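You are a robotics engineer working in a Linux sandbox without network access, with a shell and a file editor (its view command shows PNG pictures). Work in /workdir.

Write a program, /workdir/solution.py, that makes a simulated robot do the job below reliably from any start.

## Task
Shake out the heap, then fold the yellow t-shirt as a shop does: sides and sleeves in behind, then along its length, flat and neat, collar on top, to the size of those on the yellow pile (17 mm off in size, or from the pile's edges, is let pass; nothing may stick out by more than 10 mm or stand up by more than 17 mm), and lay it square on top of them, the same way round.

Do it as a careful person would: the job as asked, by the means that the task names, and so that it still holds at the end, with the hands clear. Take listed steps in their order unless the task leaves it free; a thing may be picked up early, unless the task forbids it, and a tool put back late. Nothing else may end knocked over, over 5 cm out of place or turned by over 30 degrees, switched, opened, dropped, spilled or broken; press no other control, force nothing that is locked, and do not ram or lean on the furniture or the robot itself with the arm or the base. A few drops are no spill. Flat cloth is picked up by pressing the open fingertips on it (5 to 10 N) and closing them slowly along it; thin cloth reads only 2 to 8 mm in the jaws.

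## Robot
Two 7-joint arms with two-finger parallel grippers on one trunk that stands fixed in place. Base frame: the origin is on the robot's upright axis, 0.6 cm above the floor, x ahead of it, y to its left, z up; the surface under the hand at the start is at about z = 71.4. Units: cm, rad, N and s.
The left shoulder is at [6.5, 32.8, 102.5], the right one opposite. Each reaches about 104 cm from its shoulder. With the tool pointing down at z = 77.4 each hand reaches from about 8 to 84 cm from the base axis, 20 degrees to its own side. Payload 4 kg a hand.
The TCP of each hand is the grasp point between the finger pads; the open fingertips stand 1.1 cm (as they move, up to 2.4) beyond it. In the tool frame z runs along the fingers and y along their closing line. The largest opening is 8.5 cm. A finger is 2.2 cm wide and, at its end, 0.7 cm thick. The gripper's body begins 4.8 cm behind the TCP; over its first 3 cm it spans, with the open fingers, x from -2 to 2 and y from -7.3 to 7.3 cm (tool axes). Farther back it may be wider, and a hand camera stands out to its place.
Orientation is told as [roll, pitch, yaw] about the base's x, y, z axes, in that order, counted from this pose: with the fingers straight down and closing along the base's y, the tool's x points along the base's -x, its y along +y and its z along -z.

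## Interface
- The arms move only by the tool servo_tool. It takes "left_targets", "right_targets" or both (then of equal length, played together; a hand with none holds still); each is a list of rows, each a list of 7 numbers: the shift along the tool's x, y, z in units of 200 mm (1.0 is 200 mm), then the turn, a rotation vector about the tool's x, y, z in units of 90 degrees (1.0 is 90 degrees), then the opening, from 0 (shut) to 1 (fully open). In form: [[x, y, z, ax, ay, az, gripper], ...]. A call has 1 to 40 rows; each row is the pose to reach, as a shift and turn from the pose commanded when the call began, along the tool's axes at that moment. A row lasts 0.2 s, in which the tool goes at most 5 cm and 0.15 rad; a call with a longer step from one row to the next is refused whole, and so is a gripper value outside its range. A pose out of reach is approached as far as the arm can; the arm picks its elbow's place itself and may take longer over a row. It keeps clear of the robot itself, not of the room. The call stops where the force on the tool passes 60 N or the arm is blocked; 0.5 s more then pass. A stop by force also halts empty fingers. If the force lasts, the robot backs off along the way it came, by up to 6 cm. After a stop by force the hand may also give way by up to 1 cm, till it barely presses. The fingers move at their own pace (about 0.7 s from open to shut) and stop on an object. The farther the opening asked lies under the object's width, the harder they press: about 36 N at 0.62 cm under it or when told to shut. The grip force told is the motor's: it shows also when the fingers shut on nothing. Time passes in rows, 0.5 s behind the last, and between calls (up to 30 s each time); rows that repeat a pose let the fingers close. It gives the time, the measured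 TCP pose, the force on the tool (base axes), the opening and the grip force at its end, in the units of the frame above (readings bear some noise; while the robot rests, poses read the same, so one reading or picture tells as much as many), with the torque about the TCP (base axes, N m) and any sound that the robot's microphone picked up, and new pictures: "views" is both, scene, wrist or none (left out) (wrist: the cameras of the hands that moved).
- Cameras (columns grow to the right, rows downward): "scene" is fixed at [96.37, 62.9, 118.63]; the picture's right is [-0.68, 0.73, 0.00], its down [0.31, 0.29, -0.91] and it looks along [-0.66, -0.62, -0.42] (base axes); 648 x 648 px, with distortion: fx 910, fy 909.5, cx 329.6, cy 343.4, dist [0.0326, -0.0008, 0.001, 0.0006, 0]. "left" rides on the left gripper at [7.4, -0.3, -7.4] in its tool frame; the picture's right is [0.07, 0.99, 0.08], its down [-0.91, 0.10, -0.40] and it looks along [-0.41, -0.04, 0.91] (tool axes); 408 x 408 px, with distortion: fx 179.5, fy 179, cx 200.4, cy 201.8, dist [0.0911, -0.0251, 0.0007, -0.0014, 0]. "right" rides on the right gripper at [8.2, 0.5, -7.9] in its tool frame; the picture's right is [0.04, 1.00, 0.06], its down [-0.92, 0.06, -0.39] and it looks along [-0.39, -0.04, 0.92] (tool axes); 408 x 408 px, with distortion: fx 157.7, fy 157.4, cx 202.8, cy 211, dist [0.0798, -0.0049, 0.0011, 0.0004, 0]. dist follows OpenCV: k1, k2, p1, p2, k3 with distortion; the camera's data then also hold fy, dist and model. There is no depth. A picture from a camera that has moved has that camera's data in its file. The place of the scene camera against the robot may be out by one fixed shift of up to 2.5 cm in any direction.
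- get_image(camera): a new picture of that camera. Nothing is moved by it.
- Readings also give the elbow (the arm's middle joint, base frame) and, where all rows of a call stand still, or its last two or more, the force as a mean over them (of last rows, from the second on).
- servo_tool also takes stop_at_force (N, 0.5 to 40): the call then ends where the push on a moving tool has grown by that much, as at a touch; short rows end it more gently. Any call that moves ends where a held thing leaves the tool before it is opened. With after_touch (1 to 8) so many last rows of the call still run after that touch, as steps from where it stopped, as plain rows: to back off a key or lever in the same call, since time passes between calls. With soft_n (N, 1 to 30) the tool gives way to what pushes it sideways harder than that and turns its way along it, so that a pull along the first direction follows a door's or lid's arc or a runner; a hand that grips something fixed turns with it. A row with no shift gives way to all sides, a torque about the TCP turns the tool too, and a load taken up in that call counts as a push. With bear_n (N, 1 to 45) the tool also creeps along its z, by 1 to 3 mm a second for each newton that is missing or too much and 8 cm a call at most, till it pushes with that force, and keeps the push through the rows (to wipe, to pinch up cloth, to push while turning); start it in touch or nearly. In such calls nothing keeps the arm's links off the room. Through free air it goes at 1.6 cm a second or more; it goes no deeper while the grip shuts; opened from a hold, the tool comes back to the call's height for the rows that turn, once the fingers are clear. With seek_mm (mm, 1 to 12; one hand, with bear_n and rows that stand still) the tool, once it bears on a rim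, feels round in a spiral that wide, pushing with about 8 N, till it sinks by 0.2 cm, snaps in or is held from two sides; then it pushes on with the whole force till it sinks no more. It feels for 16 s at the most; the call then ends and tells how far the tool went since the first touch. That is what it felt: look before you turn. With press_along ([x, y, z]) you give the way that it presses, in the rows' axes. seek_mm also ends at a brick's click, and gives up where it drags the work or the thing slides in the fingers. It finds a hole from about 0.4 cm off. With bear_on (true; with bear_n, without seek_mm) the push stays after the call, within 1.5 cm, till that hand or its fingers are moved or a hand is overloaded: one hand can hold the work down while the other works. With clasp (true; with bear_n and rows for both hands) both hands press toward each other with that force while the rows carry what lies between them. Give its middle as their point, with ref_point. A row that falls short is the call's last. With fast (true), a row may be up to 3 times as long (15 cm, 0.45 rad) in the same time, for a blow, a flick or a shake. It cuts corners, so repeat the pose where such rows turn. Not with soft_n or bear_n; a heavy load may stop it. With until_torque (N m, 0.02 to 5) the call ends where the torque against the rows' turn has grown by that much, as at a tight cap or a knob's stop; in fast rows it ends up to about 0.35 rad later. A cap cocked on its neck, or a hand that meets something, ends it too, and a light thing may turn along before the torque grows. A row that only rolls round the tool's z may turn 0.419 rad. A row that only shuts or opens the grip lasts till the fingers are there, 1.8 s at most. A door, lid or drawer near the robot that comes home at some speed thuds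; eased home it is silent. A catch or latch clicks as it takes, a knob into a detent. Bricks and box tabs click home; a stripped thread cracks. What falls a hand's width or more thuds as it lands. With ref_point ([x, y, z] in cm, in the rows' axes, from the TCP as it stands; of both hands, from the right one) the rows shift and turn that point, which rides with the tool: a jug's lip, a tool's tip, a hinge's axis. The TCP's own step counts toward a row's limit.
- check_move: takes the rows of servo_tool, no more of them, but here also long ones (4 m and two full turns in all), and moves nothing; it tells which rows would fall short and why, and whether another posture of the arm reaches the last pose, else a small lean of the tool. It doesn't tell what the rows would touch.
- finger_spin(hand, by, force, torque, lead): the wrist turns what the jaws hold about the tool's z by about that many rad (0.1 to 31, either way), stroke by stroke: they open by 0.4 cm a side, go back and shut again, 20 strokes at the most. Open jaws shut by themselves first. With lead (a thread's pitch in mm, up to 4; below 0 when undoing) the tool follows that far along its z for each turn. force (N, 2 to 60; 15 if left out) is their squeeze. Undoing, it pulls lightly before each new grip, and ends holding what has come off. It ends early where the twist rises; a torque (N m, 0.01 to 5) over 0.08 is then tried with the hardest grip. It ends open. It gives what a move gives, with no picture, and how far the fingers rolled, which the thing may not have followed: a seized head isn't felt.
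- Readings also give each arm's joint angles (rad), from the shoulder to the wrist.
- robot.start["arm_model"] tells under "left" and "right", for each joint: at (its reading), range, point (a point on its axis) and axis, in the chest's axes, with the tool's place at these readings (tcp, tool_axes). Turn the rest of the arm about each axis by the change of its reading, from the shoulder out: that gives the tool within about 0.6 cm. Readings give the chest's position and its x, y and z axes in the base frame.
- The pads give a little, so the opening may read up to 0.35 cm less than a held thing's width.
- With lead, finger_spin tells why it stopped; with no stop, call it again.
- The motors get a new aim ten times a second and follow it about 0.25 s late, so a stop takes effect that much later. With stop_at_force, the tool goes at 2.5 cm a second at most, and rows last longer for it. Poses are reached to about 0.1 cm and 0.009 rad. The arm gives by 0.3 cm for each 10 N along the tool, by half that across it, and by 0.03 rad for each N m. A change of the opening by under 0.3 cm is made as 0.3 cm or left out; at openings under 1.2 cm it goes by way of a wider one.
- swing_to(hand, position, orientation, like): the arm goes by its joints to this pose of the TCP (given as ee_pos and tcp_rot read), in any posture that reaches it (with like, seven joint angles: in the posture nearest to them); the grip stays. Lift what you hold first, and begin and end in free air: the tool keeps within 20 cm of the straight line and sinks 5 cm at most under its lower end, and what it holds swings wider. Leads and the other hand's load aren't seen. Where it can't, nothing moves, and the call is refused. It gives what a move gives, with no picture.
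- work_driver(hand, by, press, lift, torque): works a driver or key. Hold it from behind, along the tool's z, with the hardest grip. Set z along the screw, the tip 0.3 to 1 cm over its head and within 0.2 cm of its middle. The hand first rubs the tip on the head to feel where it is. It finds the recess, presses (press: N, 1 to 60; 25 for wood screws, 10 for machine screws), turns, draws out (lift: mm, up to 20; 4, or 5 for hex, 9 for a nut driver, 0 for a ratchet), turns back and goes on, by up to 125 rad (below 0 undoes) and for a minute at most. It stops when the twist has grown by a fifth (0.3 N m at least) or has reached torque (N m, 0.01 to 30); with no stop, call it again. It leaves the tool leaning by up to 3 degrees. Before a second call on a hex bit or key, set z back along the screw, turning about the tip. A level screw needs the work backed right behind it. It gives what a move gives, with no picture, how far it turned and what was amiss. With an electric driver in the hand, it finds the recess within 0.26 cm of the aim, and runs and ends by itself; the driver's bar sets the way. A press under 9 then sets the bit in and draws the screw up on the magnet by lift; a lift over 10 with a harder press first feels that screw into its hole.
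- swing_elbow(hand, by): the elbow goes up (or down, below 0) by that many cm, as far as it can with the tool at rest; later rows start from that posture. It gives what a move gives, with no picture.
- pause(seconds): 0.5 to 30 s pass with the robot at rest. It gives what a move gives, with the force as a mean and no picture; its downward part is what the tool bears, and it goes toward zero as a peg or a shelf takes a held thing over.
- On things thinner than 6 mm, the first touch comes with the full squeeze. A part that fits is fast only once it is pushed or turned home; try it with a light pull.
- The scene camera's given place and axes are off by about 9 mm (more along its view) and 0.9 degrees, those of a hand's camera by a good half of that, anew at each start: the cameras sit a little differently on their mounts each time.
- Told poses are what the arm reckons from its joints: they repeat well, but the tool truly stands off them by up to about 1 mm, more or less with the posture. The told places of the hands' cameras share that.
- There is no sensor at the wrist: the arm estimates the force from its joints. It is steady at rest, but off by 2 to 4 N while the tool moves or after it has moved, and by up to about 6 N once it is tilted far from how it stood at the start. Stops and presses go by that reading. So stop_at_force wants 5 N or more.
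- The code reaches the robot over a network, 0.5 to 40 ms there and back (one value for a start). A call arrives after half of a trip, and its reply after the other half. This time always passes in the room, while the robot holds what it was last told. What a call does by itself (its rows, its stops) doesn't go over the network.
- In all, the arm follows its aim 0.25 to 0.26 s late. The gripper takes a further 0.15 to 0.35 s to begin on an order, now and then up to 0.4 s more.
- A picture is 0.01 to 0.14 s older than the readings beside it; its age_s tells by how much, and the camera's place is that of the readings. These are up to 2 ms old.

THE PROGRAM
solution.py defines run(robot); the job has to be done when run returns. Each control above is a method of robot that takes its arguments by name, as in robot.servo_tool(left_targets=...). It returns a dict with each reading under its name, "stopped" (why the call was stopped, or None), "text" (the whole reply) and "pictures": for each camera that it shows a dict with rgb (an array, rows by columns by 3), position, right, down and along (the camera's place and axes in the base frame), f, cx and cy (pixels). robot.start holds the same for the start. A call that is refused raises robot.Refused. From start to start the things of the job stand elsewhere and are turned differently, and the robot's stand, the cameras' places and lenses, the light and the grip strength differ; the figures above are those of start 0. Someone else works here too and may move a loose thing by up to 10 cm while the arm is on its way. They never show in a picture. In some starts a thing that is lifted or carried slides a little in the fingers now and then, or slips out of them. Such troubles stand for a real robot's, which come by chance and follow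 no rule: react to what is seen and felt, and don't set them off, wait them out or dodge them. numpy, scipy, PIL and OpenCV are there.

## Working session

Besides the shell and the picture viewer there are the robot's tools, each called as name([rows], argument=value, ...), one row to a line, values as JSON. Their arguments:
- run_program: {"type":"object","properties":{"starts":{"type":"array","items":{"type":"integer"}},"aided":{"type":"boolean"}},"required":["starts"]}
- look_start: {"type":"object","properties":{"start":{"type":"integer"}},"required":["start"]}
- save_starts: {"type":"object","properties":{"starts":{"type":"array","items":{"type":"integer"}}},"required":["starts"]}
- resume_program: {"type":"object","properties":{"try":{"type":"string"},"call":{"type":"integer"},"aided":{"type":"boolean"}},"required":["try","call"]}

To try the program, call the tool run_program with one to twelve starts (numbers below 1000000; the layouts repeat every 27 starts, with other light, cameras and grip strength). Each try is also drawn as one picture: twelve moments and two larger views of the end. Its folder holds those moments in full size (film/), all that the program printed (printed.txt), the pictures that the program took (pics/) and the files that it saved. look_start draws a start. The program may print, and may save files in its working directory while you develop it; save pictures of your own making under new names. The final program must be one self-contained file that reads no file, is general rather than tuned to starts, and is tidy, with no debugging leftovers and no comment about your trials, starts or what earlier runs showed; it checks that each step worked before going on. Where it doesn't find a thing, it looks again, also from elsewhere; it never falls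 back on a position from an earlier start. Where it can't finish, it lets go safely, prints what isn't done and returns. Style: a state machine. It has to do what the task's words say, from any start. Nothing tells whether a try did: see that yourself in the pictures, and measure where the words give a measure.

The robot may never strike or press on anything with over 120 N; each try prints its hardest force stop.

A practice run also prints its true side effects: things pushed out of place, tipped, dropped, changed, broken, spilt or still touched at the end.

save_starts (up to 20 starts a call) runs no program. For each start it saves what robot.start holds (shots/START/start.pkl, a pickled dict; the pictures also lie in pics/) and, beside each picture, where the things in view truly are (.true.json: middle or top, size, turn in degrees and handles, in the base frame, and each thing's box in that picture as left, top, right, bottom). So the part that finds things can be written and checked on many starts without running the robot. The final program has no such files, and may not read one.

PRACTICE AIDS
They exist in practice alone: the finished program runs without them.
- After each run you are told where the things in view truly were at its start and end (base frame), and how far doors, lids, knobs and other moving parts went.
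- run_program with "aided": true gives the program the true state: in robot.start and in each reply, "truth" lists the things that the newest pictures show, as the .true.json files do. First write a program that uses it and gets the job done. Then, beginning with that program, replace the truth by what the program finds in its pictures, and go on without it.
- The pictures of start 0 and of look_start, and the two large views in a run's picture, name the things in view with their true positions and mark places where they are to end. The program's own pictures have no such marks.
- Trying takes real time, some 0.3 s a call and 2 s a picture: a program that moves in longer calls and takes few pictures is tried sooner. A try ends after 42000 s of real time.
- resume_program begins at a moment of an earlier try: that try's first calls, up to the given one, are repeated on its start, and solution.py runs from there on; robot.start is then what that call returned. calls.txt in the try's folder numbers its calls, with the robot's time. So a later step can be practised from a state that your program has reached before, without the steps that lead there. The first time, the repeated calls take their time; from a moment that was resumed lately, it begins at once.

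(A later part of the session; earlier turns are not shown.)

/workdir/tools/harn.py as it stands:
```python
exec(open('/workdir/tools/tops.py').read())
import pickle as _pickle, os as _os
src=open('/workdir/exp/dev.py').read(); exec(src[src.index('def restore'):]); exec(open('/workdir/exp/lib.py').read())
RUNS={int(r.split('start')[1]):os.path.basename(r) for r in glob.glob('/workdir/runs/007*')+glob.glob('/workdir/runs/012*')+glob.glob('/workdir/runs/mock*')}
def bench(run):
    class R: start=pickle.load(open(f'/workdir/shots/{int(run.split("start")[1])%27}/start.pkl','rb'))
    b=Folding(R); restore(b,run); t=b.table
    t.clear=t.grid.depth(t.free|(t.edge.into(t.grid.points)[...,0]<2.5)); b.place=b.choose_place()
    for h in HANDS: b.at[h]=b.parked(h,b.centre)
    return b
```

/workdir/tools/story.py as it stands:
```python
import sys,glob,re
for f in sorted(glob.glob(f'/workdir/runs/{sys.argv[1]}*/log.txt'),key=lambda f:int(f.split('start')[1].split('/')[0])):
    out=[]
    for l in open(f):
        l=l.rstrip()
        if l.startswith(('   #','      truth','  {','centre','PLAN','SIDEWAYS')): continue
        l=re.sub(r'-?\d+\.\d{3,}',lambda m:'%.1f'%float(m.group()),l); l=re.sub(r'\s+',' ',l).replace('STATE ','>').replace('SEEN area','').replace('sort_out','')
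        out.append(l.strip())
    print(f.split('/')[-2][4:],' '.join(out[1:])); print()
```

```bash
cd /workdir && cat src/c_shirt.py src/m_bench.py
```

```text
# ---------------------------------------------------------------- the shirt's shape

# Its frame has the origin at the hem's middle and the collar ahead.
HEM, ARMPIT, CUFF, SLEEVE, SHOULDER, COLLAR, NECK = HALF_SHIRT = np.array(
    [[0, 15.85], [25.8, 15.85], [25.0, 20.2], [32.6, 24.5], [40.0, 13.4], [43.5, 5.2], [42.4, 2.0]])
MIRROR = np.array([1, -1])
HEM_CORNERS = np.array([HEM, HEM * MIRROR])
SHIRT = np.r_[HALF_SHIRT, HALF_SHIRT[::-1] * MIRROR]


def dotted(polygon, spacing):
    """Evenly spaced points round a closed polygon."""
    ring = np.r_[polygon, polygon[:1]]
    way = np.r_[0, np.cumsum(np.linalg.norm(np.diff(ring, axis=0), axis=1))]
    marks = np.linspace(0, way[-1], int(way[-1] / spacing), endpoint=False)
    return np.c_[np.interp(marks, way, ring[:, 0]), np.interp(marks, way, ring[:, 1])]


RIM = dotted(SHIRT, 0.7)
LOWER_RIM = RIM[RIM[:, 0] < 19]
BODY_RIM = RIM[(np.abs(RIM[:, 1]) < 16) & (RIM[:, 0] > 4)]
CREASE = np.array([[0.0, 7.6], [40.0, 9.0]])        # narrower below, so that the hem stays hidden


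class Blot:
    """The cloth's silhouette on the table, with what shows of its print and of the print's dark wheels."""

    def __init__(self, grid, mask, inked, wheels):
        self.grid, self.mask, self.inked, self.wheels = grid, mask, inked, wheels
        self.depth = grid.depth(mask)
        self.outline = grid.outline(mask)
        self.middle, self.area = grid.middle(mask), grid.area(mask)

    def inside(self, xy):
        return self.grid.read(self.depth, xy).astype(float)

    def fit(self, rim, guess):
        """The frame near the guess that lays the most of these rim points on the outline."""
        x = np.r_[guess.origin, guess.angle]
        for scale in (1.5, 0.3):
            x = optimize.least_squares(lambda x: self.inside(Frame(x, x[2]).out(rim)), x, loss="cauchy",
                                       f_scale=scale, jac=lambda x: self.slopes(rim, x), max_nfev=30).x
        return Frame(x, x[2])

    def slopes(self, rim, x):
        xy = Frame(x, x[2]).out(rim)
        gx, gy = ((self.inside(xy + d) - self.inside(xy - d)) / 0.8 for d in 0.4 * np.eye(2))
        return np.c_[gx, gy, gy * (xy[:, 0] - x[0]) - gx * (xy[:, 1] - x[1])]

    def agreement(self, rim, frame, within=1.0):
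        return float(np.mean(np.abs(self.inside(frame.out(rim))) < within))

    def flank(self, frame, line):
        """The ends of a line that runs along the frame, moved sideways onto the outline."""
        x, y = frame.into(self.outline).T
        on = (x > line[0, 0] + 3) & (x < line[1, 0] - 3) & (y * line[0, 1] > 0)
        return np.c_[line[:, 0], np.polyval(np.polyfit(x[on], y[on], 1), line[:, 0])]

    def excess(self, frame, length, width):
        """How far the cloth reaches beyond a rectangle round the frame's origin."""
        return float((np.abs(frame.into(self.outline)) - (length / 2, width / 2)).max())

    def wings(self, frame):
        """How far the cloth reaches from the frame's middle line on its narrower side."""
        y = frame.into(self.outline)[:, 1]
        return min(y.max(), -y.min())

    def inward(self, xy):
        """The way from a point of the outline into the cloth."""
        near = self.mask & (np.linalg.norm(self.grid.points - xy.astype(np.float32), axis=2) < 3.5)
        return unit(self.grid.middle(near) - xy)

    def tips(self, widest):
        """Corners of the outline with at most that angle, sharpest first."""
        disc = cv2.getStructuringElement(cv2.MORPH_ELLIPSE, (int(7 / self.grid.cell) | 1,) * 2).astype(np.float32)
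        cover = cv2.filter2D(self.mask.astype(np.float32), -1, disc / disc.sum())
        angles = 2 * np.pi * self.grid.read(cover, self.outline)
        found = []
        for xy in self.outline[np.argsort(angles)][:np.count_nonzero(angles < widest)]:
            if all(np.linalg.norm(xy - tip) > 5 for tip in found):
                found.append(xy)
        return found

    def bend(self, a, b):
        """How far the outline strays from the straight line between two of its points."""
        return np.abs(self.inside(np.linspace(a, b, 30)[3:-2])).max()

    def farthest(self, way, near, within):
        """The point of the outline near a place that lies farthest along a way."""
        off = np.linalg.norm(self.outline - near, axis=1)
        points = self.outline[off <= max(within, off.min())]
        return points[np.argmax(points @ way)]

    def as_flat(self):
        """The frame of the flat shirt that fits best."""
        frames = [self.fit(RIM, Frame(self.middle - 22 * heading(a), a)) for a in np.radians(np.arange(0, 360, 30))]
        return max(frames, key=lambda f: self.agreement(RIM, f))

    def hem(self):
        """(agreement, frame) of the best place for the shirt's lower part."""
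        frames = [self.as_flat()] if self.area > 1250 else []
        for a, b in permutations(self.tips(2.4), 2):
            frame = Frame((a + b) / 2, angle_of(a - b) - np.pi / 2)
            if 26 < np.linalg.norm(a - b) < 36 and abs(self.inside(frame.origin)[0]) < 2.5 \
                    and self.inside(frame.out((6, 0)))[0] > 3:
                frames.append(self.fit(LOWER_RIM, frame))
        return max([(0.0, None)] + [(self.agreement(LOWER_RIM, f, 1.3), f) for f in frames], key=lambda f: f[0])

    def corner(self, frame, local):
        """(tip, way inward) of the square corner near a place of the frame, whose middle line runs through the cloth."""
        outward = unit(np.sign(local - frame.into(self.middle) * [1, 0]) @ np.array([frame.ahead, frame.left]))
        near = frame.out(local)
        points = self.outline[np.argsort(np.linalg.norm(self.outline - near, axis=1))[:int(7 / self.grid.cell)]]
        reach = points @ outward
        tip = points[reach > reach.max() - 0.5].mean(0)
        return tip + (reach.max() - tip @ outward) * outward, -outward

    def box(self, angle):
        """(frame on the middle, length, width) of a nearly rectangular silhouette that lies about that way."""
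        for _ in range(3):
            frame = Frame(self.middle, angle)
            x, y = frame.into(self.outline).T
            flank = np.abs(x) < 0.32 * np.ptp(x)
            left, right = (np.polyfit(x[flank & side], y[flank & side], 1) for side in (y > 0, y < 0))
            slope, offset = (left + right) / 2
            angle += np.arctan(slope)
        return Frame(frame.out(((x.min() + x.max()) / 2, offset)), angle), np.ptp(x), left[1] - right[1]


# ---------------------------------------------------------------- working at the table

PILE_HEIGHT = 3.6        # of the top shirt's print over the table, until both are measured
PILE_BOUNDS = np.array([24.5, 20.5])
SAFE = 16.0              # the height at which empty hands pass over everything on the table
SIDE = {"left": 1.0, "right": -1.0}


class Bench(Motion):
    """The robot at its table, and what it has found there."""

    def __init__(self, robot):
        super().__init__(robot)
        self.eye = {h: Eye() for h in HANDS}
        self.z = 71.8
        self.pile_z = self.z + PILE_HEIGHT
        self.pile = self.table = None
        self.centre = None
        self.sightings = []

    def picture(self, hand):
        view = View(self.robot.get_image(camera=hand)["pictures"][hand], self.eye[hand], self.axes(hand))
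        view.eye.outer_slope = view.outer_slope()
        return view

    def off_things(self, xy):
        """How far these places lie from the other things, with a margin round the pile."""
        beyond = np.abs(self.pile.into(xy)) - PILE_BOUNDS / 2
        off_pile = np.linalg.norm(np.maximum(beyond, 0), axis=-1) + np.minimum(beyond.max(-1), 0)
        return np.minimum(self.table.off_things(xy), off_pile)

    def follow_pile(self, view, least):
        """Tells whether the view shows the pile, and takes its place from there if that differs by so much."""
        for spots in find_prints(view, self.pile.origin, 56, self.pile_z):
            off = np.linalg.norm(self.pile.out(PRINT_SPOTS) - spots, axis=1).max()
            if off < 15:
                if off > least:
                    print('PILE MOVED', off)  #DEV
                    self.pile = Frame.matching(PRINT_SPOTS, spots)
                return True
        return False

    def parked(self, hand, busy):
        """Where a hand waits while the other works at the given place."""
        arm = self.arm[hand]
        bearing = SIDE[hand] * np.clip(SIDE[hand] * arm.bearing(busy) + 0.95, -0.2, 1.15)
        return pose(arm.shoulder[:2] + 42 * heading(bearing), self.z + 32, bearing, gap=self.at[hand][GAP])

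    def travel(self, goals, least=SAFE):
        """Takes empty hands to their goals or over them, as high as the arms leave each other room for."""
        def lifted(poses, lowest):
            for height in np.linspace(SAFE, lowest, 4):
                high = {h: self.raised(h, p, max(p[Z], self.z + height)) for h, p in poses.items()}
                if self.clearance(high) > 2:
                    break
            return high

        low = lifted({h: self.at[h] for h in goals if self.at[h][Z] < self.z + SAFE - 1}, 7.0)
        over = lifted(goals, least)
        stations = ([low] if low else []) + self.in_turn({**self.at, **low}, over)
        if not self.go(*stations, step=9):
            for h, p in over.items():
                if np.abs(self.at[h] - p)[:GAP].max() > 0.5:
                    self.swing(h, p)

    def in_turn(self, start, goals):
        """Stations to the goals: both hands at once, or one after the other where that leaves more room."""
        def room(stations):
            least, now = 6.0, start
            for station in stations:
                goal = {**now, **station}
                for t in (0.25, 0.5, 0.75, 1.0):
                    least = min(least, self.clearance({h: now[h] + t * (goal[h] - now[h]) for h in HANDS}))
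                now = goal
            return least

        singly = [{h: p} for h, p in goals.items()]
        return max([[goals], singly, singly[::-1]], key=room)

    def raised(self, hand, p, z):
        q = changed(p, z - p[Z])
        leant = self.arm[hand].leaning(q)
        return q if leant is None else leant

    def watch(self, hand, xy, z, distance, turn=0.0, aside=(0.0, 0.0), park=True):
        """A picture of a place from above, or None where the hand can't get there."""
        p = self.arm[hand].watching(np.r_[xy, z], distance, turn, aside)
        if p is None or p[Z] < self.z + 13:
            return None
        goals = {hand: p, other(hand): self.parked(other(hand), xy)} if park else {hand: p}
        if self.clearance(goals) < 3:
            return None
        self.travel(goals)
        for h in goals:
            if abs(self.reading[h + "_joint angles"][1] - self.arm[h].joints(goals[h])[1]) > 0.55:
                print('POSTURE', h, self.reading[h + "_joint angles"])  #DEV
                with suppress(self.robot.Refused):
                    self.swing(h, goals[h])
        self.rest()
        return self.picture(hand)

    def overlook(self, hand, xy, span, turn=0.0, park=True, aside=0.0):
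        """A picture that takes in so much of the table round a place, or None."""
        outer = self.eye[hand].outer_slope
        return self.watch(hand, xy, self.z, span / (outer + INNER_SLOPE), turn, ((outer - INNER_SLOPE) / 2, aside), park)

    def nearer_hand(self, xy):
        return min(HANDS, key=lambda h: np.linalg.norm(self.arm[h].shoulder[:2] - xy))

    def look_round(self):
        """Finds the pile and the heap roughly."""
        for h in sorted(HANDS, key=lambda h: -SIDE[h] * self.at[h][Y]):
            self.swing(h, pose((42, 36 * SIDE[h]), self.z + 36, 0.0, gap=FULL_OPENING))
        views = []
        for hand, xy in (("left", (60, 20)), ("right", (60, -20)), ("right", (60, 10)), ("left", (60, -10)),
                         ("right", (48, -52)), ("left", (48, 52))):
            views.append(self.watch(hand, np.array(xy, float), self.z, 52))
            if views[-1] is None:
                views.pop()
                continue
            for spots in find_prints(views[-1], xy, 100, self.pile_z):
                self.pile = self.pile or Frame.matching(PRINT_SPOTS, spots)
            if self.pile and len(views) > 1:
                for view in views:
                    learn_colours(view, self.pile, self.pile_z)
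                self.centre = find_heap(views, self.pile, self.z)
                if self.centre is not None:
                    return
        raise Trouble("the heap and the pile weren't both found")

    def calibrate_cameras(self):
        """Looks at the pile's print from all sides, which fixes the cameras' mounts and the pile's place."""
        sightings = []
        for farther in (0, 5, -3):
            for hand in HANDS:
                for distance, turn, aside in ((30, 0, (0, 0)), (34, 1.2, (0, 0.3)), (42, 2.4, (0.1, -0.2)),
                                              (34, -1.2, (0, -0.3)), (29, -2.4, (0, 0))):
                    view = self.watch(hand, self.pile.origin, self.pile_z, distance + farther, turn, aside)
                    for spots in find_prints(view, self.pile.origin, 60, self.pile_z) if view else []:
                        self.pile = Frame.matching(PRINT_SPOTS, spots)
                        learn_colours(view, self.pile, self.pile_z)
                        sightings = [s for s in sightings if np.abs(s.spots - spots).max() < 4]
                        sightings.append(Sighting(view, spots, view.pixels(np.c_[spots, [self.pile_z] * 3])))
            fit = calibrate(sightings, self.pile_z) if len(sightings) >= 6 else None
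            if fit:
                self.pile, self.pile_z = Frame.matching(PRINT_SPOTS, fit[0]), fit[1]
                self.z, self.sightings = self.pile_z - PILE_HEIGHT, sightings
                return
            sightings = sightings[-3:]
        raise Trouble("the pile couldn't be measured")

    def map_table(self):
        views = [self.overlook(h, self.centre + farther * unit(self.centre), 58)
                 for h, farther in (("right", 5), ("right", -10), ("left", 5))]
        views = [v for v in views if v]
        heap = find_heap(views, self.pile, self.z)
        if heap is None:
            raise Trouble("the heap wasn't found again")
        self.table = table = Table(views, heap, self.z)
        grid = table.grid
        reach = np.max([np.linalg.norm(grid.points - self.arm[h].shoulder[:2], axis=2) for h in HANDS], 0)
        merit = np.minimum(table.room, 23) - 0.1 * reach
        self.centre = grid.points.reshape(-1, 2)[np.argmax(merit)].astype(float)
        return heap

    def touch_table(self, heap):
        """Feels the table's height beside the heap."""
        grid = self.table.grid
        room = np.minimum(self.table.room, np.linalg.norm(grid.points - heap, axis=2) - 13)
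        merit = np.minimum(room, 9) - 0.05 * np.linalg.norm(grid.points - 0.7 * self.centre, axis=2)
        xy = grid.points.reshape(-1, 2)[np.argmax(merit)].astype(float)
        hand = self.nearer_hand(xy)
        p = self.raised(hand, pose(xy, 0, self.arm[hand].bearing(xy), gap=1.5), self.z + 1.0)
        self.travel({hand: p, other(hand): self.parked(other(hand), xy)})
        self.go({hand: changed(p, 2)}, {hand: p, "step": 0.7})
        self.play({hand: [p] * 10}, bear_n=9)
        felt = fingertips(self.measured(hand))[:, 2].min()
        self.go({hand: changed(p, 6)})
        if abs(felt - self.z) < 1.0:
            self.z = felt
            fit = calibrate(self.sightings, self.pile_z, felt + PILE_HEIGHT)
            if fit:
                self.pile, self.pile_z = Frame.matching(PRINT_SPOTS, fit[0]), fit[1]
```

```bash
cd /workdir && ls runs | tail -13 && cat tools/st.sh tools/both.py tools/big.py tools/flaps.py tools/rel.py && ./tools/st.sh 025 2>&1 | cut -c1-220 | head -150
```

```text
025_start131
025_start132
025_start134
mock_start10
mock_start13
mock_start17
mock_start19
mock_start22
mock_start24
mock_start25
mock_start5
mock_start6
mock_start7
#!/bin/bash
cd /workdir; python3 tools/story.py $1 | sed -E 's/\[\([^]]*\]//g; s/END -?[0-9]+ [0-9]+//g; s/lift_by_//g; s/fold_//g; s/ink //g; s/ 0.0\/0.0//g; s/>spread [0-9]+ WIDTH/W/g; s/PICK (T|F)[a-z]+ \[[^]]*\] \[[^]]*\]/P\1/g; s/rolled ([-0-9.]+) off \[[^]]*\] [-0-9.]+/r\1/g; s/ +/ /g' | grep .
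exec(open('/workdir/tools/tops.py').read())
def tiles(run,lo,hi,scene=True,size=(56,64),cell=.2,kmin=.6):
    S=survey(run); ims={}
    for v in views(run,S,lo):
        if v.n>hi: break
        onpile=np.linalg.norm(v.position[:2]-S['P'].origin)<14 or v.position[2]-S['z']<40 and np.linalg.norm((v.position+v.tool_axes[:,2]*(S['pile_z']-v.position[2])/v.tool_axes[2,2])[:2]-S['P'].origin)<6
        G,im=top(v,S,size=np.array(size)/(1.7 if onpile else 1),cell=cell/(1.7 if onpile else 1),centre=S['P'].origin if onpile else S['centre']+0*S['E'].ahead,dz=4.5 if onpile else .5); marks(G,im,v); ims[v.n]=label(im,f'{run[9:]}#{v.n} {v.truth and v.truth["lies_open"]} {v.truth and round(v.truth["top_z"]-S["z"],1)}')
    for d in load(run) if scene else []:
        if 'scene' in d['pictures'] and lo<=d['n']<=hi:
            v=View(d['pictures']['scene'],Eye(),None); st=d['state']; P=[np.array(st[h+'_ee_pos']) for h in HANDS if st[h+'_ee_pos'][2]<S['z']+16 or st[h+'_opening']<1.5]
            t=next((t for t in d['truth'] or [] if t['name']=='yellow t-shirt'),None)
            P=np.array(P+(t['corners'] if t else [np.r_[S['centre'],S['z']]])); uv=np.clip(v.pixels(P),0,648); c=(uv.min(0)+uv.max(0))/2; W,H=int(size[1]/cell),int(size[0]/cell)
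            k=min(max((np.ptp(uv[:,0])+70)/W,(np.ptp(uv[:,1])+70)/H,kmin),648/W); c=np.clip(c,[k*W/2,k*H/2],[648-k*W/2,648-k*H/2])
            im=cv2.warpAffine(v.rgb,np.array([[k,0,c[0]-k*W/2],[0,k,c[1]-k*H/2]]),(W,H),flags=cv2.WARP_INVERSE_MAP|cv2.INTER_LINEAR)
            ims[d['n']]=label(np.clip(im*min(1.7,125/im.mean()),0,255).astype('u1'),d['n'])
    return [ims[k] for k in sorted(ims)]
if __name__=='__main__':
    T=[]
    for a in sys.argv[2:]:
        st,r=a.split(':'); T+=tiles(f'{sys.argv[1]}_start{st}',*map(int,r.rstrip('w').split('-')),not r.endswith('w'))
    sheet(T,min(len(T),5))
exec(open('/workdir/tools/both.py').read().split("if __name__")[0])
# big.py RUN n n n ... ; RUN like 014_start2 ; may be repeated
T=[]; size=(36,40)
for a in sys.argv[1:]:
    if 'start' in a: run=a; S=survey(run); continue
    n=int(a); d=pickle.load(open(f'/workdir/runs/{run}/c{n:03d}.pkl','rb'))
    if 'scene' in d['pictures']: T+=tiles(run,n,n,True,size,.1,.4)
    else:
        v=next(views(run,S,n)); c=v.truth['centre']; k=1.35 if v.truth['lies_open']>.42 else .85
        G,im=top(v,S,np.array(size)*k+.01,.1*k,c,c[2]-S['z']+.5); marks(G,im,v); T.append(label(im,f'{run}#{n} top {v.truth["top_z"]-S["z"]:.1f} mean {c[2]-S["z"]:.1f}'))
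sheet(T,min(4,len(T)))
exec(open('/workdir/tools/harn.py').read())
import re
for f in sorted(sum((glob.glob(f'/workdir/runs/{r}*/log.txt') for r in sys.argv[1:]),[])):
    txt=open(f).read()
    for m in re.finditer(r'STATE fold_length(.*?)STATE (check|recover)',txt,re.S):
        if m[2]!='check': continue
        o=[];t=0;last=None
        for l in m[1].split('\n'):
            k=re.search(r' t=([\d.]+)',l)
            if k: t=float(k[1])
            if l.startswith('STATE'): o.append('||'); t0=t
            k=re.search(r'truth (\[\[.*\]\]) neck (\[.*?\])',l)
            if k:
                c=np.array(eval(k[1])); s='%.1f/%.0f'%(np.linalg.norm(c[0]-c[1]),np.linalg.norm(c[2]-c[3]))
                if s!=last: o.append('%s@%.0f'%(s,t%100))
                last=s
        print(f[14:-8],*o)
exec(open('/workdir/tools/harn.py').read())
import re
T=[]
for f in sorted(sum((glob.glob(f'/workdir/runs/{r}*/log.txt') for r in sys.argv[1:]),[])):
    run=f.split('/')[-2]; txt=open(f).read()
    for n,res in zip(re.findall(r'STATE check (\d+)',txt),re.findall(r'RESULT (.*)',txt)):
        S=survey(run); V3=[v for v in views(run,S,int(n)+1)][:3]; v=V3[0]; P=S['P']
        g=Grid(P.origin,(28,26),.25,P.angle); H=relief(V3,g,S['pile_z']+np.arange(-1,6,.1))-S['z']
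        im=cv2.applyColorMap(np.clip((H-3.5)/5*255,0,255).astype('u1'),cv2.COLORMAP_TURBO)[...,::-1]
        y,=g.draw(v,S['pile_z']+2,v.yellowness()); im[y<.5]=0
        im=cv2.resize(im,None,fx=2.5,fy=2.5,interpolation=cv2.INTER_NEAREST)
        T.append(label(im,'%s %s'%(run[1:3]+'_'+run[9:],'true %.1f'%(v.truth['top_z']-S['z']) if v.truth else '')))
bar=cv2.applyColorMap(np.tile(np.linspace(255,0,280)[:,None],(1,60)).astype('u1'),cv2.COLORMAP_TURBO)[...,::-1]
for z in range(4,9): bar=label(bar,z,int((8.5-z)/5*280))
sheet(T+[bar],6)
start109 > 51 283 hem 0.00 >pick_up 55 >shake_out 60 W 48.7 > 97 761 hem 0.61 PT >hem 101 > 114 1323 hem 1.00 57.8/5.8 flat 0.79 wings 20.6 up True r2.9 >hem 118 > 131 1384 hem 1.00 flat 0.92 wings 18.7 up False r-0.0 >f
start112 > 51 280 hem 0.00 10.9/4.2 >pick_up 55 >shake_out 60 W 42.4 > 95 803 hem 0.58 43.4/8.3 PF >pick_up 99 >shake_out 104 W 47.8 > 141 748 hem 0.60 10.2/1.4 PT >hem 145 > 158 1233 hem 0.00 >hem 162 > 175 1299 hem 0.7
start113 POSTURE right [1.0, 0.8, 2.1, 2.0, -0.6, 1.6, -0.3] > 52 264 hem 0.00 >pick_up 56 >shake_out 61 W 47.1 > 96 986 hem 1.00 20.8/0.4 flat 0.46 wings 22.7 up False r13.1 >hem 100 >change_corners 112 >hem 118 > 131 1
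start119 > 51 314 hem 0.00 >pick_up 55 >shake_out 60 W 48.9 > 98 543 hem 0.53 42.4/4.0 PF >pick_up 102 >shake_out 107 W 50.3 > 144 567 hem 0.47 43.1/4.3 PF >pick_up 148 >shake_out 153 W 51.0 > 192 1034 hem 0.00 PF >tips 
start120 > 54 336 hem 0.00 >pick_up 58 >shake_out 63 W 47.4 > 100 920 hem 0.75 PF >tips 104 W 47.0 > 121 1090 hem 0.71 PT >hem 125 > 139 1338 hem 0.76 >hem 143 > 156 1327 hem 0.99 flat 1.00 wings 18.9 up False r0.5 >firs
start124 > 51 296 hem 0.00 >pick_up 55 >shake_out 60 W 51.2 > 97 1089 hem 0.00 47.8/6.1 PF >tips 101 W 49.4 > 118 1112 hem 1.00 flat 0.67 wings 24.8 up True r9.9 >hem 122 > 135 1437 hem 1.00 48.0/5.8 flat 0.97 wings 18.0
start125 > 51 329 hem 0.00 38.3/4.8 >pick_up 55 >shake_out 60 W 46.5 > 97 942 hem 0.00 PF >tips 101 W 46.0 > 118 1182 hem 1.00 flat 0.71 wings 22.7 up True r8.4 >hem 122 > 135 1467 hem 0.93 flat 1.00 wings 22.0 up False 
start126 > 51 298 hem 0.00 0.8/0.0 >pick_up 55 >shake_out 60 W 48.0 > 96 1032 hem 1.00 15.8/0.0 flat 0.54 wings 21.6 up False r12.1 >hem 100 >change_corners 112 POSTURE left [-2.63, -0.6, -1.8, 0.8, -0.7, 2.0, 0.2] >hem 
start129 > 54 260 hem 0.00 >pick_up 58 >shake_out 63 W 44.2 > 98 1030 hem 1.00 flat 0.61 wings 20.1 up True r13.0 >hem 102 > 115 1482 hem 1.00 flat 1.00 wings 23.1 up False r-0.2 >first_side 119 SIDE 1.0 >second_side 135
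start131 > 51 283 hem 0.00 >pick_up 55 >shake_out 60 W 44.4 > 97 943 hem 0.80 PT >hem 101 > 114 1374 hem 1.00 52.6/4.3 flat 0.85 wings 18.2 up True r0.6 >hem 118 >change_corners 130 POSTURE left [-2.48, -0.7, -2.0, 0.6, 
start132 > 51 285 hem 0.00 >pick_up 55 >shake_out 60 W 50.1 > 97 980 hem 1.00 flat 0.49 wings 23.0 up True r13.4 >hem 101 > 114 1511 hem 1.00 51.0/8.2 flat 0.97 wings 24.4 up True r-0.1 >hem 118 >change_corners 130 >hem 
start134 > 51 236 hem 0.00 >pick_up 55 >shake_out 60 W 50.2 > 97 1009 hem 0.76 PT >hem 101 > 114 1385 hem 0.99 51.4/3.2 flat 0.68 wings 20.4 up True r0.3 >hem 118 >change_corners 130 >hem 134 > 147 1437 hem 1.00 flat 0.9
```

```bash
cd /workdir && ./tools/st.sh 025 2>&1 | sed -E 's/.*>first_side/>first_side/' | cut -c1-900; python3 tools/flaps.py 025; ./tools/st.sh 025 | grep -E 'start11[23]'
```

```text
>first_side 135 SIDE 0.9 >second_side 151 STRIP 44.5 16.9 0.6 >length 167 >stack 179 PACKET 21.9 17.0 0.6 >check 200 RESULT [-0.62 0.35] 1.0 22.6 17.9 0.5 0.3 HEIGHT 6.9 8.1 60.0 [-3.18 0.95] >finish 209 DONE True
start112 > 51 280 hem 0.00 10.9/4.2 >pick_up 55 >shake_out 60 W 42.4 > 95 803 hem 0.58 43.4/8.3 PF >pick_up 99 >shake_out 104 W 47.8 > 141 748 hem 0.60 10.2/1.4 PT >hem 145 > 158 1233 hem 0.00 >hem 162 > 175 1299 hem 0.79 >hem 179 > 192 1353 hem 1.00 flat 0.89 wings 15.9 up False r0.5 >hem 196 > 209 1365 hem 1.00 flat 0.89 wings 15.9 up False r0.2 >hem 213 > 226 1371 hem 1.00 flat 0.96 wings 16.0 up False r0.0 >hem 230 > 243 1380 hem 1.00 flat 0.86 wings 16.2 up False r0.1 >hem 247 >pick_up 247 >shake_out 252 W 47.5 > 288 826 hem 0.63 PF >finish 292 DONE False
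>first_side 135 SIDE 0.9 >second_side 151 STRIP 44.1 17.2 0.4 >length 167 >stack 179 PACKET 22.0 18.0 0.4 >check 200 RESULT [-0.46 0.38] 3.1 22.5 19.3 1.7 0.6 HEIGHT 7.0 7.6 65.8 [-3.4 0.76] >tuck_in 209 TUCK 8.3 10.3 [ 50.84 -32.8 77.61 -1.61 -0.01 -0.35 2.6 ] [ 50.72 -36.02 77.61 -1.61 -0.01 -0.35 2.6 ] >check 213 RESULT [-0.4 0.39] 2.5 22.3 19.2 1.6 0.6 HEIGHT 7.0 7.6 66.2 [-3.39 0.76] >tuck_in 222 TUCK 8.5 10.2 [ 51.02 -32.97 77.61 -1.62 -0.02 -0.35 2.6 ] [ 50.88 -36.09 77.61 -1.62 -0.02 -0.35 2.6 ] >check 226 RESULT [-0.47 0.33] 2.3 22.4 19.2 1.4 0.6 HEIGHT 7.0 7.7 66.0 [-3.4 0.77] >tuck_in 235 TUCK 6.6 10.2 [ 50.54 -33.04 77.61 -1.62 -0.02 -0.35 2.6 ] [ 50.39 -36.15 77.61 -1.62 -0.02 -0.35 2.6 ] >check 239 RESULT [-0.47 0.3 ] 2.0 22.4 19.2 1.4 0.5 HEIGHT 7.0 7.6 65.6 [-3.37 0.74] >take_back 248 take_back: the shirt didn't lie neatly on the pile >recover 253 > 258 233 hem 0.00 52.8/
>first_side 233 SIDE 1.0 >second_side 249 STRIP 43.3 17.0 0.4 >length 265 >stack 277 PACKET 21.4 17.2 0.7 >check 299 RESULT [0.16 0.11] -1.0 22.5 17.5 0.0 0.4 HEIGHT 6.7 7.8 49.6 [-2.92 1.05] >finish 308 DONE True
>first_side 307 SIDE 0.8 >second_side 323 STRIP 42.5 17.0 1.1 >length 339 >stack 352 PACKET 20.7 17.6 0.5 >check 373 RESULT [-0.22 -0.36] -1.9 23.1 18.8 1.4 1.0 HEIGHT 6.9 8.0 59.6 [-1.92 0.14] >tuck_in 382 TUCK 4.7 10.4 [81.68 12.95 77.59 -1.93 0.17 -0.4 2.6 ] [80.48 9.79 77.51 -1.93 0.11 -0.4 2.6 ] >check 386 RESULT [-0.2 -0.47] -3.4 23.2 18.6 1.4 0.6 HEIGHT 6.8 8.0 59.4 [-1.94 0.11] >tuck_in 395 TUCK 4.7 9.9 [81.74 12.12 77.58 -1.96 0.16 -0.4 2.6 ] [80.63 9.42 77.51 -1.96 0.11 -0.4 2.6 ] >check 399 RESULT [-0.11 -0.48] -3.8 23.3 18.5 1.3 0.8 HEIGHT 6.8 8.0 59.2 [-1.91 0.11] >tuck_in 408 TUCK 4.8 10.0 [81.95 12.12 77.58 -1.97 0.15 -0.4 2.6 ] [80.77 9.29 77.59 -1.97 0.15 -0.41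 2.6 ] >check 412 RESULT [-0.14 -0.54] -4.1 23.4 18.5 1.4 0.7 HEIGHT 6.8 8.0 58.6 [-1.96 0.09] >finish 421 DONE False
>first_side 173 SIDE 1.0 >second_side 191 STRIP 44.2 17.1 0.5 >length 207 >stack 221 PACKET 21.8 17.4 0.2 >check 242 RESULT [-0.29 0. ] -0.6 22.9 18.0 0.3 0.4 HEIGHT 7.1 7.8 56.9 [-3.14 0.97] >finish 251 DONE True
>first_side 139 SIDE 1.0 >second_side 155 STRIP 44.6 17.7 0.3 >length 171 >stack 183 PACKET 21.9 18.5 0.6 >check 204 RESULT [ 0.5 -0.17] -0.7 23.8 19.7 1.4 0.7 HEIGHT 6.5 7.5 58.5 [-2.31 1.21] >tuck_in 213 TUCK 4.9 -10.5 [ 78.28 -24.95 77.56 1.79 0.02 0.35 2.6 ] [ 77.51 -21.59 77.56 1.79 0.02 0.36 2.6 ] >check 217 RESULT [ 0.43 -0.08] 0.7 23.8 19.5 1.1 0.6 HEIGHT 6.6 7.5 58.4 [-2.31 1.21] >tuck_in 226 TUCK -0.8 -10.3 [ 72.94 -25.94 77.38 1.82 -0.09 0.34 2.6 ] [ 72.13 -22.74 77.38 1.82 -0.09 0.34 2.6 ] >check 230 RESULT [0.47 0.11] -0.5 23.8 19.1 1.3 1.1 HEIGHT 6.6 7.5 58.6 [-2.3 1.22] >tuck_in 239 TUCK 4.5 -10.7 [ 77.89 -24.95 77.56 1.8 0.02 0.35 2.6 ] [ 77.07 -21.4 77.47 1.8 -0.03 0.35 2.6 ] >check 243 RESULT [0.53 0.17] 0.2 23.8 19.0 1.0 0.9 HEIGHT 6.6 7.5 58.6 [-2.3 1.28] >take_back 252 take_back: the shirt didn't lie neatly on the pile >recover 257 > 262 231 hem 0.00 41.8/2.8 >pick_u
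>first_side 134 SIDE 1.0 >second_side 150 STRIP 44.1 17.0 0.9 >length 166 >stack 178 PACKET 22.0 17.2 0.7 >check 199 RESULT [0.2 0.22] -1.5 23.6 18.0 0.7 0.5 HEIGHT 6.7 7.4 57.8 [-1.9 0.93] >tuck_in 208 TUCK 7.0 -9.5 [74.72 -9.13 77.54 1.97 -0.04 0.36 2.6 ] [73.62 -6.53 77.55 1.97 -0.04 0.36 2.6 ] >check 212 RESULT [0.2 0.26] -1.1 23.7 18.0 0.7 0.4 HEIGHT 6.8 7.4 57.9 [-1.86 0.93] >finish 221 DONE True
>first_side 396 SIDE 1.0 >second_side 412 STRIP 43.8 17.0 0.7 >length 428 >stack 440 PACKET 21.5 17.3 0.6 >check 461 RESULT [-0.56 -0.23] -2.7 22.3 18.3 0.6 0.5 HEIGHT 7.6 8.7 60.2 [-2.6 0.53] >finish 470 DONE True
>first_side 159 SIDE 1.0 >second_side 175 STRIP 44.3 16.4 0.5 >length 192 >stack 204 PACKET 22.1 16.6 0.3 >check 225 RESULT [ 0.22 -0.24] -1.4 23.5 17.6 0.6 0.4 HEIGHT 7.5 8.3 64.1 [-1.73 1.18] >finish 234 DONE True
>first_side 151 SIDE 1.0 >second_side 169 STRIP 44.3 16.7 0.5 >length 185 >stack 197 PACKET 21.7 16.9 0.3 >check 218 RESULT [-0.22 0.16] -1.7 23.2 17.7 0.3 0.6 HEIGHT 7.3 7.9 58.0 [-2.36 1.45] >tuck_in 227 TUCK 7.3 -9.5 [ 72.1 -30.92 77.98 -1.23 -0.12 0.33 2.6 ] [ 71.12 -28.17 77.98 -1.23 -0.12 0.33 2.6 ] >check 231 RESULT [-0.18 0.19] -1.0 23.2 17.6 0.2 0.5 HEIGHT 7.3 7.9 57.6 [-2.34 1.43] >tuck_in 240 TUCK 5.0 9.3 [62.08 -9.12 77.98 -1.22 0.12 -0.33 2.6 ] [ 63.06 -11.77 77.98 -1.22 0.12 -0.33 2.6 ] >check 244 RESULT [-0.19 0.15] -1.5 23.2 17.6 0.3 0.5 HEIGHT 7.3 7.9 57.8 [-2.36 1.42] >finish 253 DONE True
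>first_side 151 SIDE 1.0 >second_side 167 STRIP 44.3 17.3 0.5 >length 183 MISSED ['right'] >stack 201 PACKET 21.7 17.6 0.6 >check 222 RESULT [-0.18 0.72] 3.5 22.7 18.9 1.8 0.7 HEIGHT 6.8 7.4 59.7 [-2.78 0.04] >tuck_in 231 TUCK 4.5 10.1 [62.14 -4.06 76.3 -0.9 0.22 -0.27 2.6 ] [64.07 -6.47 76.3 -0.9 0.22 -0.27 2.6 ] >check 235 RESULT [-0.18 0.63] 2.8 22.8 18.8 1.3 0.4 HEIGHT 6.8 7.3 59.8 [-2.77 0.01] >take_back 244 take_back: the shirt didn't lie neatly on the pile >recover 249 > 254 323 hem 0.00 57.9/4.6 >pick_up 258 >shake_out 263 W 49.1 > 299 856 hem 0.00 49.3/5.4 PF >finish 303 DONE False
025_start109 4.5/4@13 3.7/4@16 4.5/3@19 5.0/3@21 || 4.9/3@40 9.5/3@44 8.8/4@50 8.8/3@52 9.0/3@55
025_start113 4.1/2@23 5.9/2@26 5.3/2@30 6.0/2@34 || 6.6/2@55 12.3/2@58 13.4/2@63 14.6/1@66 14.9/2@68
025_start119 4.1/4@72 1.2/4@75 4.3/4@78 3.8/4@82 || 4.0/4@3 10.7/4@6 10.6/3@12 10.8/3@14 10.9/3@18
025_start120 1.4/5@33 2.3/5@36 2.4/5@40 2.7/5@42 || 3.0/5@63 7.1/4@67 8.8/3@73 9.3/3@75 9.2/3@78
025_start124 5.2/10@99 3.8/10@2 6.4/10@4 || 6.7/10@26 9.0/10@29 8.1/10@34 8.4/10@37
025_start125 6.4/6@14 4.3/6@18 5.6/7@21 6.3/6@24 || 6.7/6@43 14.1/6@46 15.3/6@51 16.2/6@54 16.3/6@58
025_start126 3.1/4@24 2.0/4@27 4.7/4@30 2.8/4@33 || 2.9/4@52 7.6/4@56 8.9/4@61 9.0/4@63 9.1/4@66
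025_start129 4.7/10@70 5.7/10@74 5.8/10@78 6.2/10@81 || 6.3/10@3 10.8/10@6 14.2/9@12 14.8/9@14
025_start129 4.1/8@53 4.9/8@58 6.0/8@62 5.9/8@64 || 6.4/8@85 10.5/9@88 10.8/9@94 12.0/8@97
025_start131 2.6/6@93 2.8/6@98 2.9/6@1 4.0/6@4 || 4.3/6@23 9.0/6@26 10.1/7@31 10.2/7@37
025_start132 3.4/9@63 2.3/9@67 2.8/9@71 2.7/9@73 || 2.9/9@92 6.3/9@95 7.4/9@100 7.6/9@3
025_start134 4.8/5@35 3.8/5@48 4.0/5@50 3.7/4@54 4.0/4@56 || 4.5/4@75 11.3/4@78 13.3/4@83 13.6/4@86 13.7/4@89
start112 > 51 280 hem 0.00 10.9/4.2 >pick_up 55 >shake_out 60 W 42.4 > 95 803 hem 0.58 43.4/8.3 PF >pick_up 99 >shake_out 104 W 47.8 > 141 748 hem 0.60 10.2/1.4 PT >hem 145 > 158 1233 hem 0.00 >hem 162 > 175 1299 hem 0.79 >hem 179 > 192 1353 hem 1.00 flat 0.89 wings 15.9 up False r0.5 >hem 196 > 209 1365 hem 1.00 flat 0.89 wings 15.9 up False r0.2 >hem 213 > 226 1371 hem 1.00 flat 0.96 wings 16.0 up False r0.0 >hem 230 > 243 1380 hem 1.00 flat 0.86 wings 16.2 up False r0.1 >hem 247 >pick_up 247 >shake_out 252 W 47.5 > 288 826 hem 0.63 PF >finish 292 DONE False
start113 POSTURE right [1.0, 0.8, 2.1, 2.0, -0.6, 1.6, -0.3] > 52 264 hem 0.00 >pick_up 56 >shake_out 61 W 47.1 > 96 986 hem 1.00 20.8/0.4 flat 0.46 wings 22.7 up False r13.1 >hem 100 >change_corners 112 >hem 118 > 131 1430 hem 1.00 flat 0.95 wings 21.1 up False r0.5 >first_side 135 SIDE 0.9 >second_side 151 STRIP 44.1 17.2 0.4 >length 167 >stack 179 PACKET 22.0 18.0 0.4 >check 200 RESULT [-0.46 0.38] 3.1 22.5 19.3 1.7 0.6 HEIGHT 7.0 7.6 65.8 [-3.4 0.76] >tuck_in 209 TUCK 8.3 10.3 [ 50.84 -32.8 77.61 -1.61 -0.01 -0.35 2.6 ] [ 50.72 -36.02 77.61 -1.61 -0.01 -0.35 2.6 ] >check 213 RESULT [-0.4 0.39] 2.5 22.3 19.2 1.6 0.6 HEIGHT 7.0 7.6 66.2 [-3.39 0.76] >tuck_in 222 TUCK 8.5 10.2 [ 51.02 -32.97 77.61 -1.62 -0.02 -0.35 2.6 ] [ 50.88 -36.09 77.61 -1.62 -0.02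 -0.35 2.6 ] >check 226 RESULT [-0.47 0.33] 2.3 22.4 19.2 1.4 0.6 HEIGHT 7.0 7.7 66.0 [-3.4 0.77] >tuck_in 235 TUCK 6.6 10.2 [ 50.54 -33.04 77.61 -1.62 -0.02 -0.35 2.6 ] [ 50.39 -36.15 77.61 -1.62 -0.02 -0.35 2.6 ] >check 239 RESULT [-0.47 0.3 ] 2.0 22.4 19.2 1.4 0.5 HEIGHT 7.0 7.6 65.6 [-3.37 0.74] >take_back 248 take_back: the shirt didn't lie neatly on the pile >recover 253 > 258 233 hem 0.00 52.8/0.2 >pick_up 262 >shake_out 267 shake_out: the cloth slipped out of a hand >recover 270 > 271 450 hem 0.00 2.0/0.1 >pick_up 275 >shake_out 280 W 49.6 > 317 824 hem 0.81 26.3/6.8 PT >hem 321 > 334 1267 hem 1.00 flat 1.00 wings 17.7 up False r1.5 >hem 338 > 351 1287 hem 1.00 flat 0.99 wings 16.9 up False r0.7 >hem 355 > 368 1297 hem 1.00 flat 0.99 wings 16.8 up False r0.9 >hem 372 > 385 1297 hem 1.00 flat 0.85 wings 16.3 up False r1.3 >hem 389 > 402 1302 hem 1.00 flat 0.85 wings 16.3 up False r1.1 >hem 406 > 419 1288 hem 1.00 flat 0.79 wings 16.3 up False r1.4 >hem 423 >finish 423 DONE False
```

```bash
cd /workdir && python3 tools/both.py 025 112:170-250w 113:330-425w
```

```text
(no output)
```

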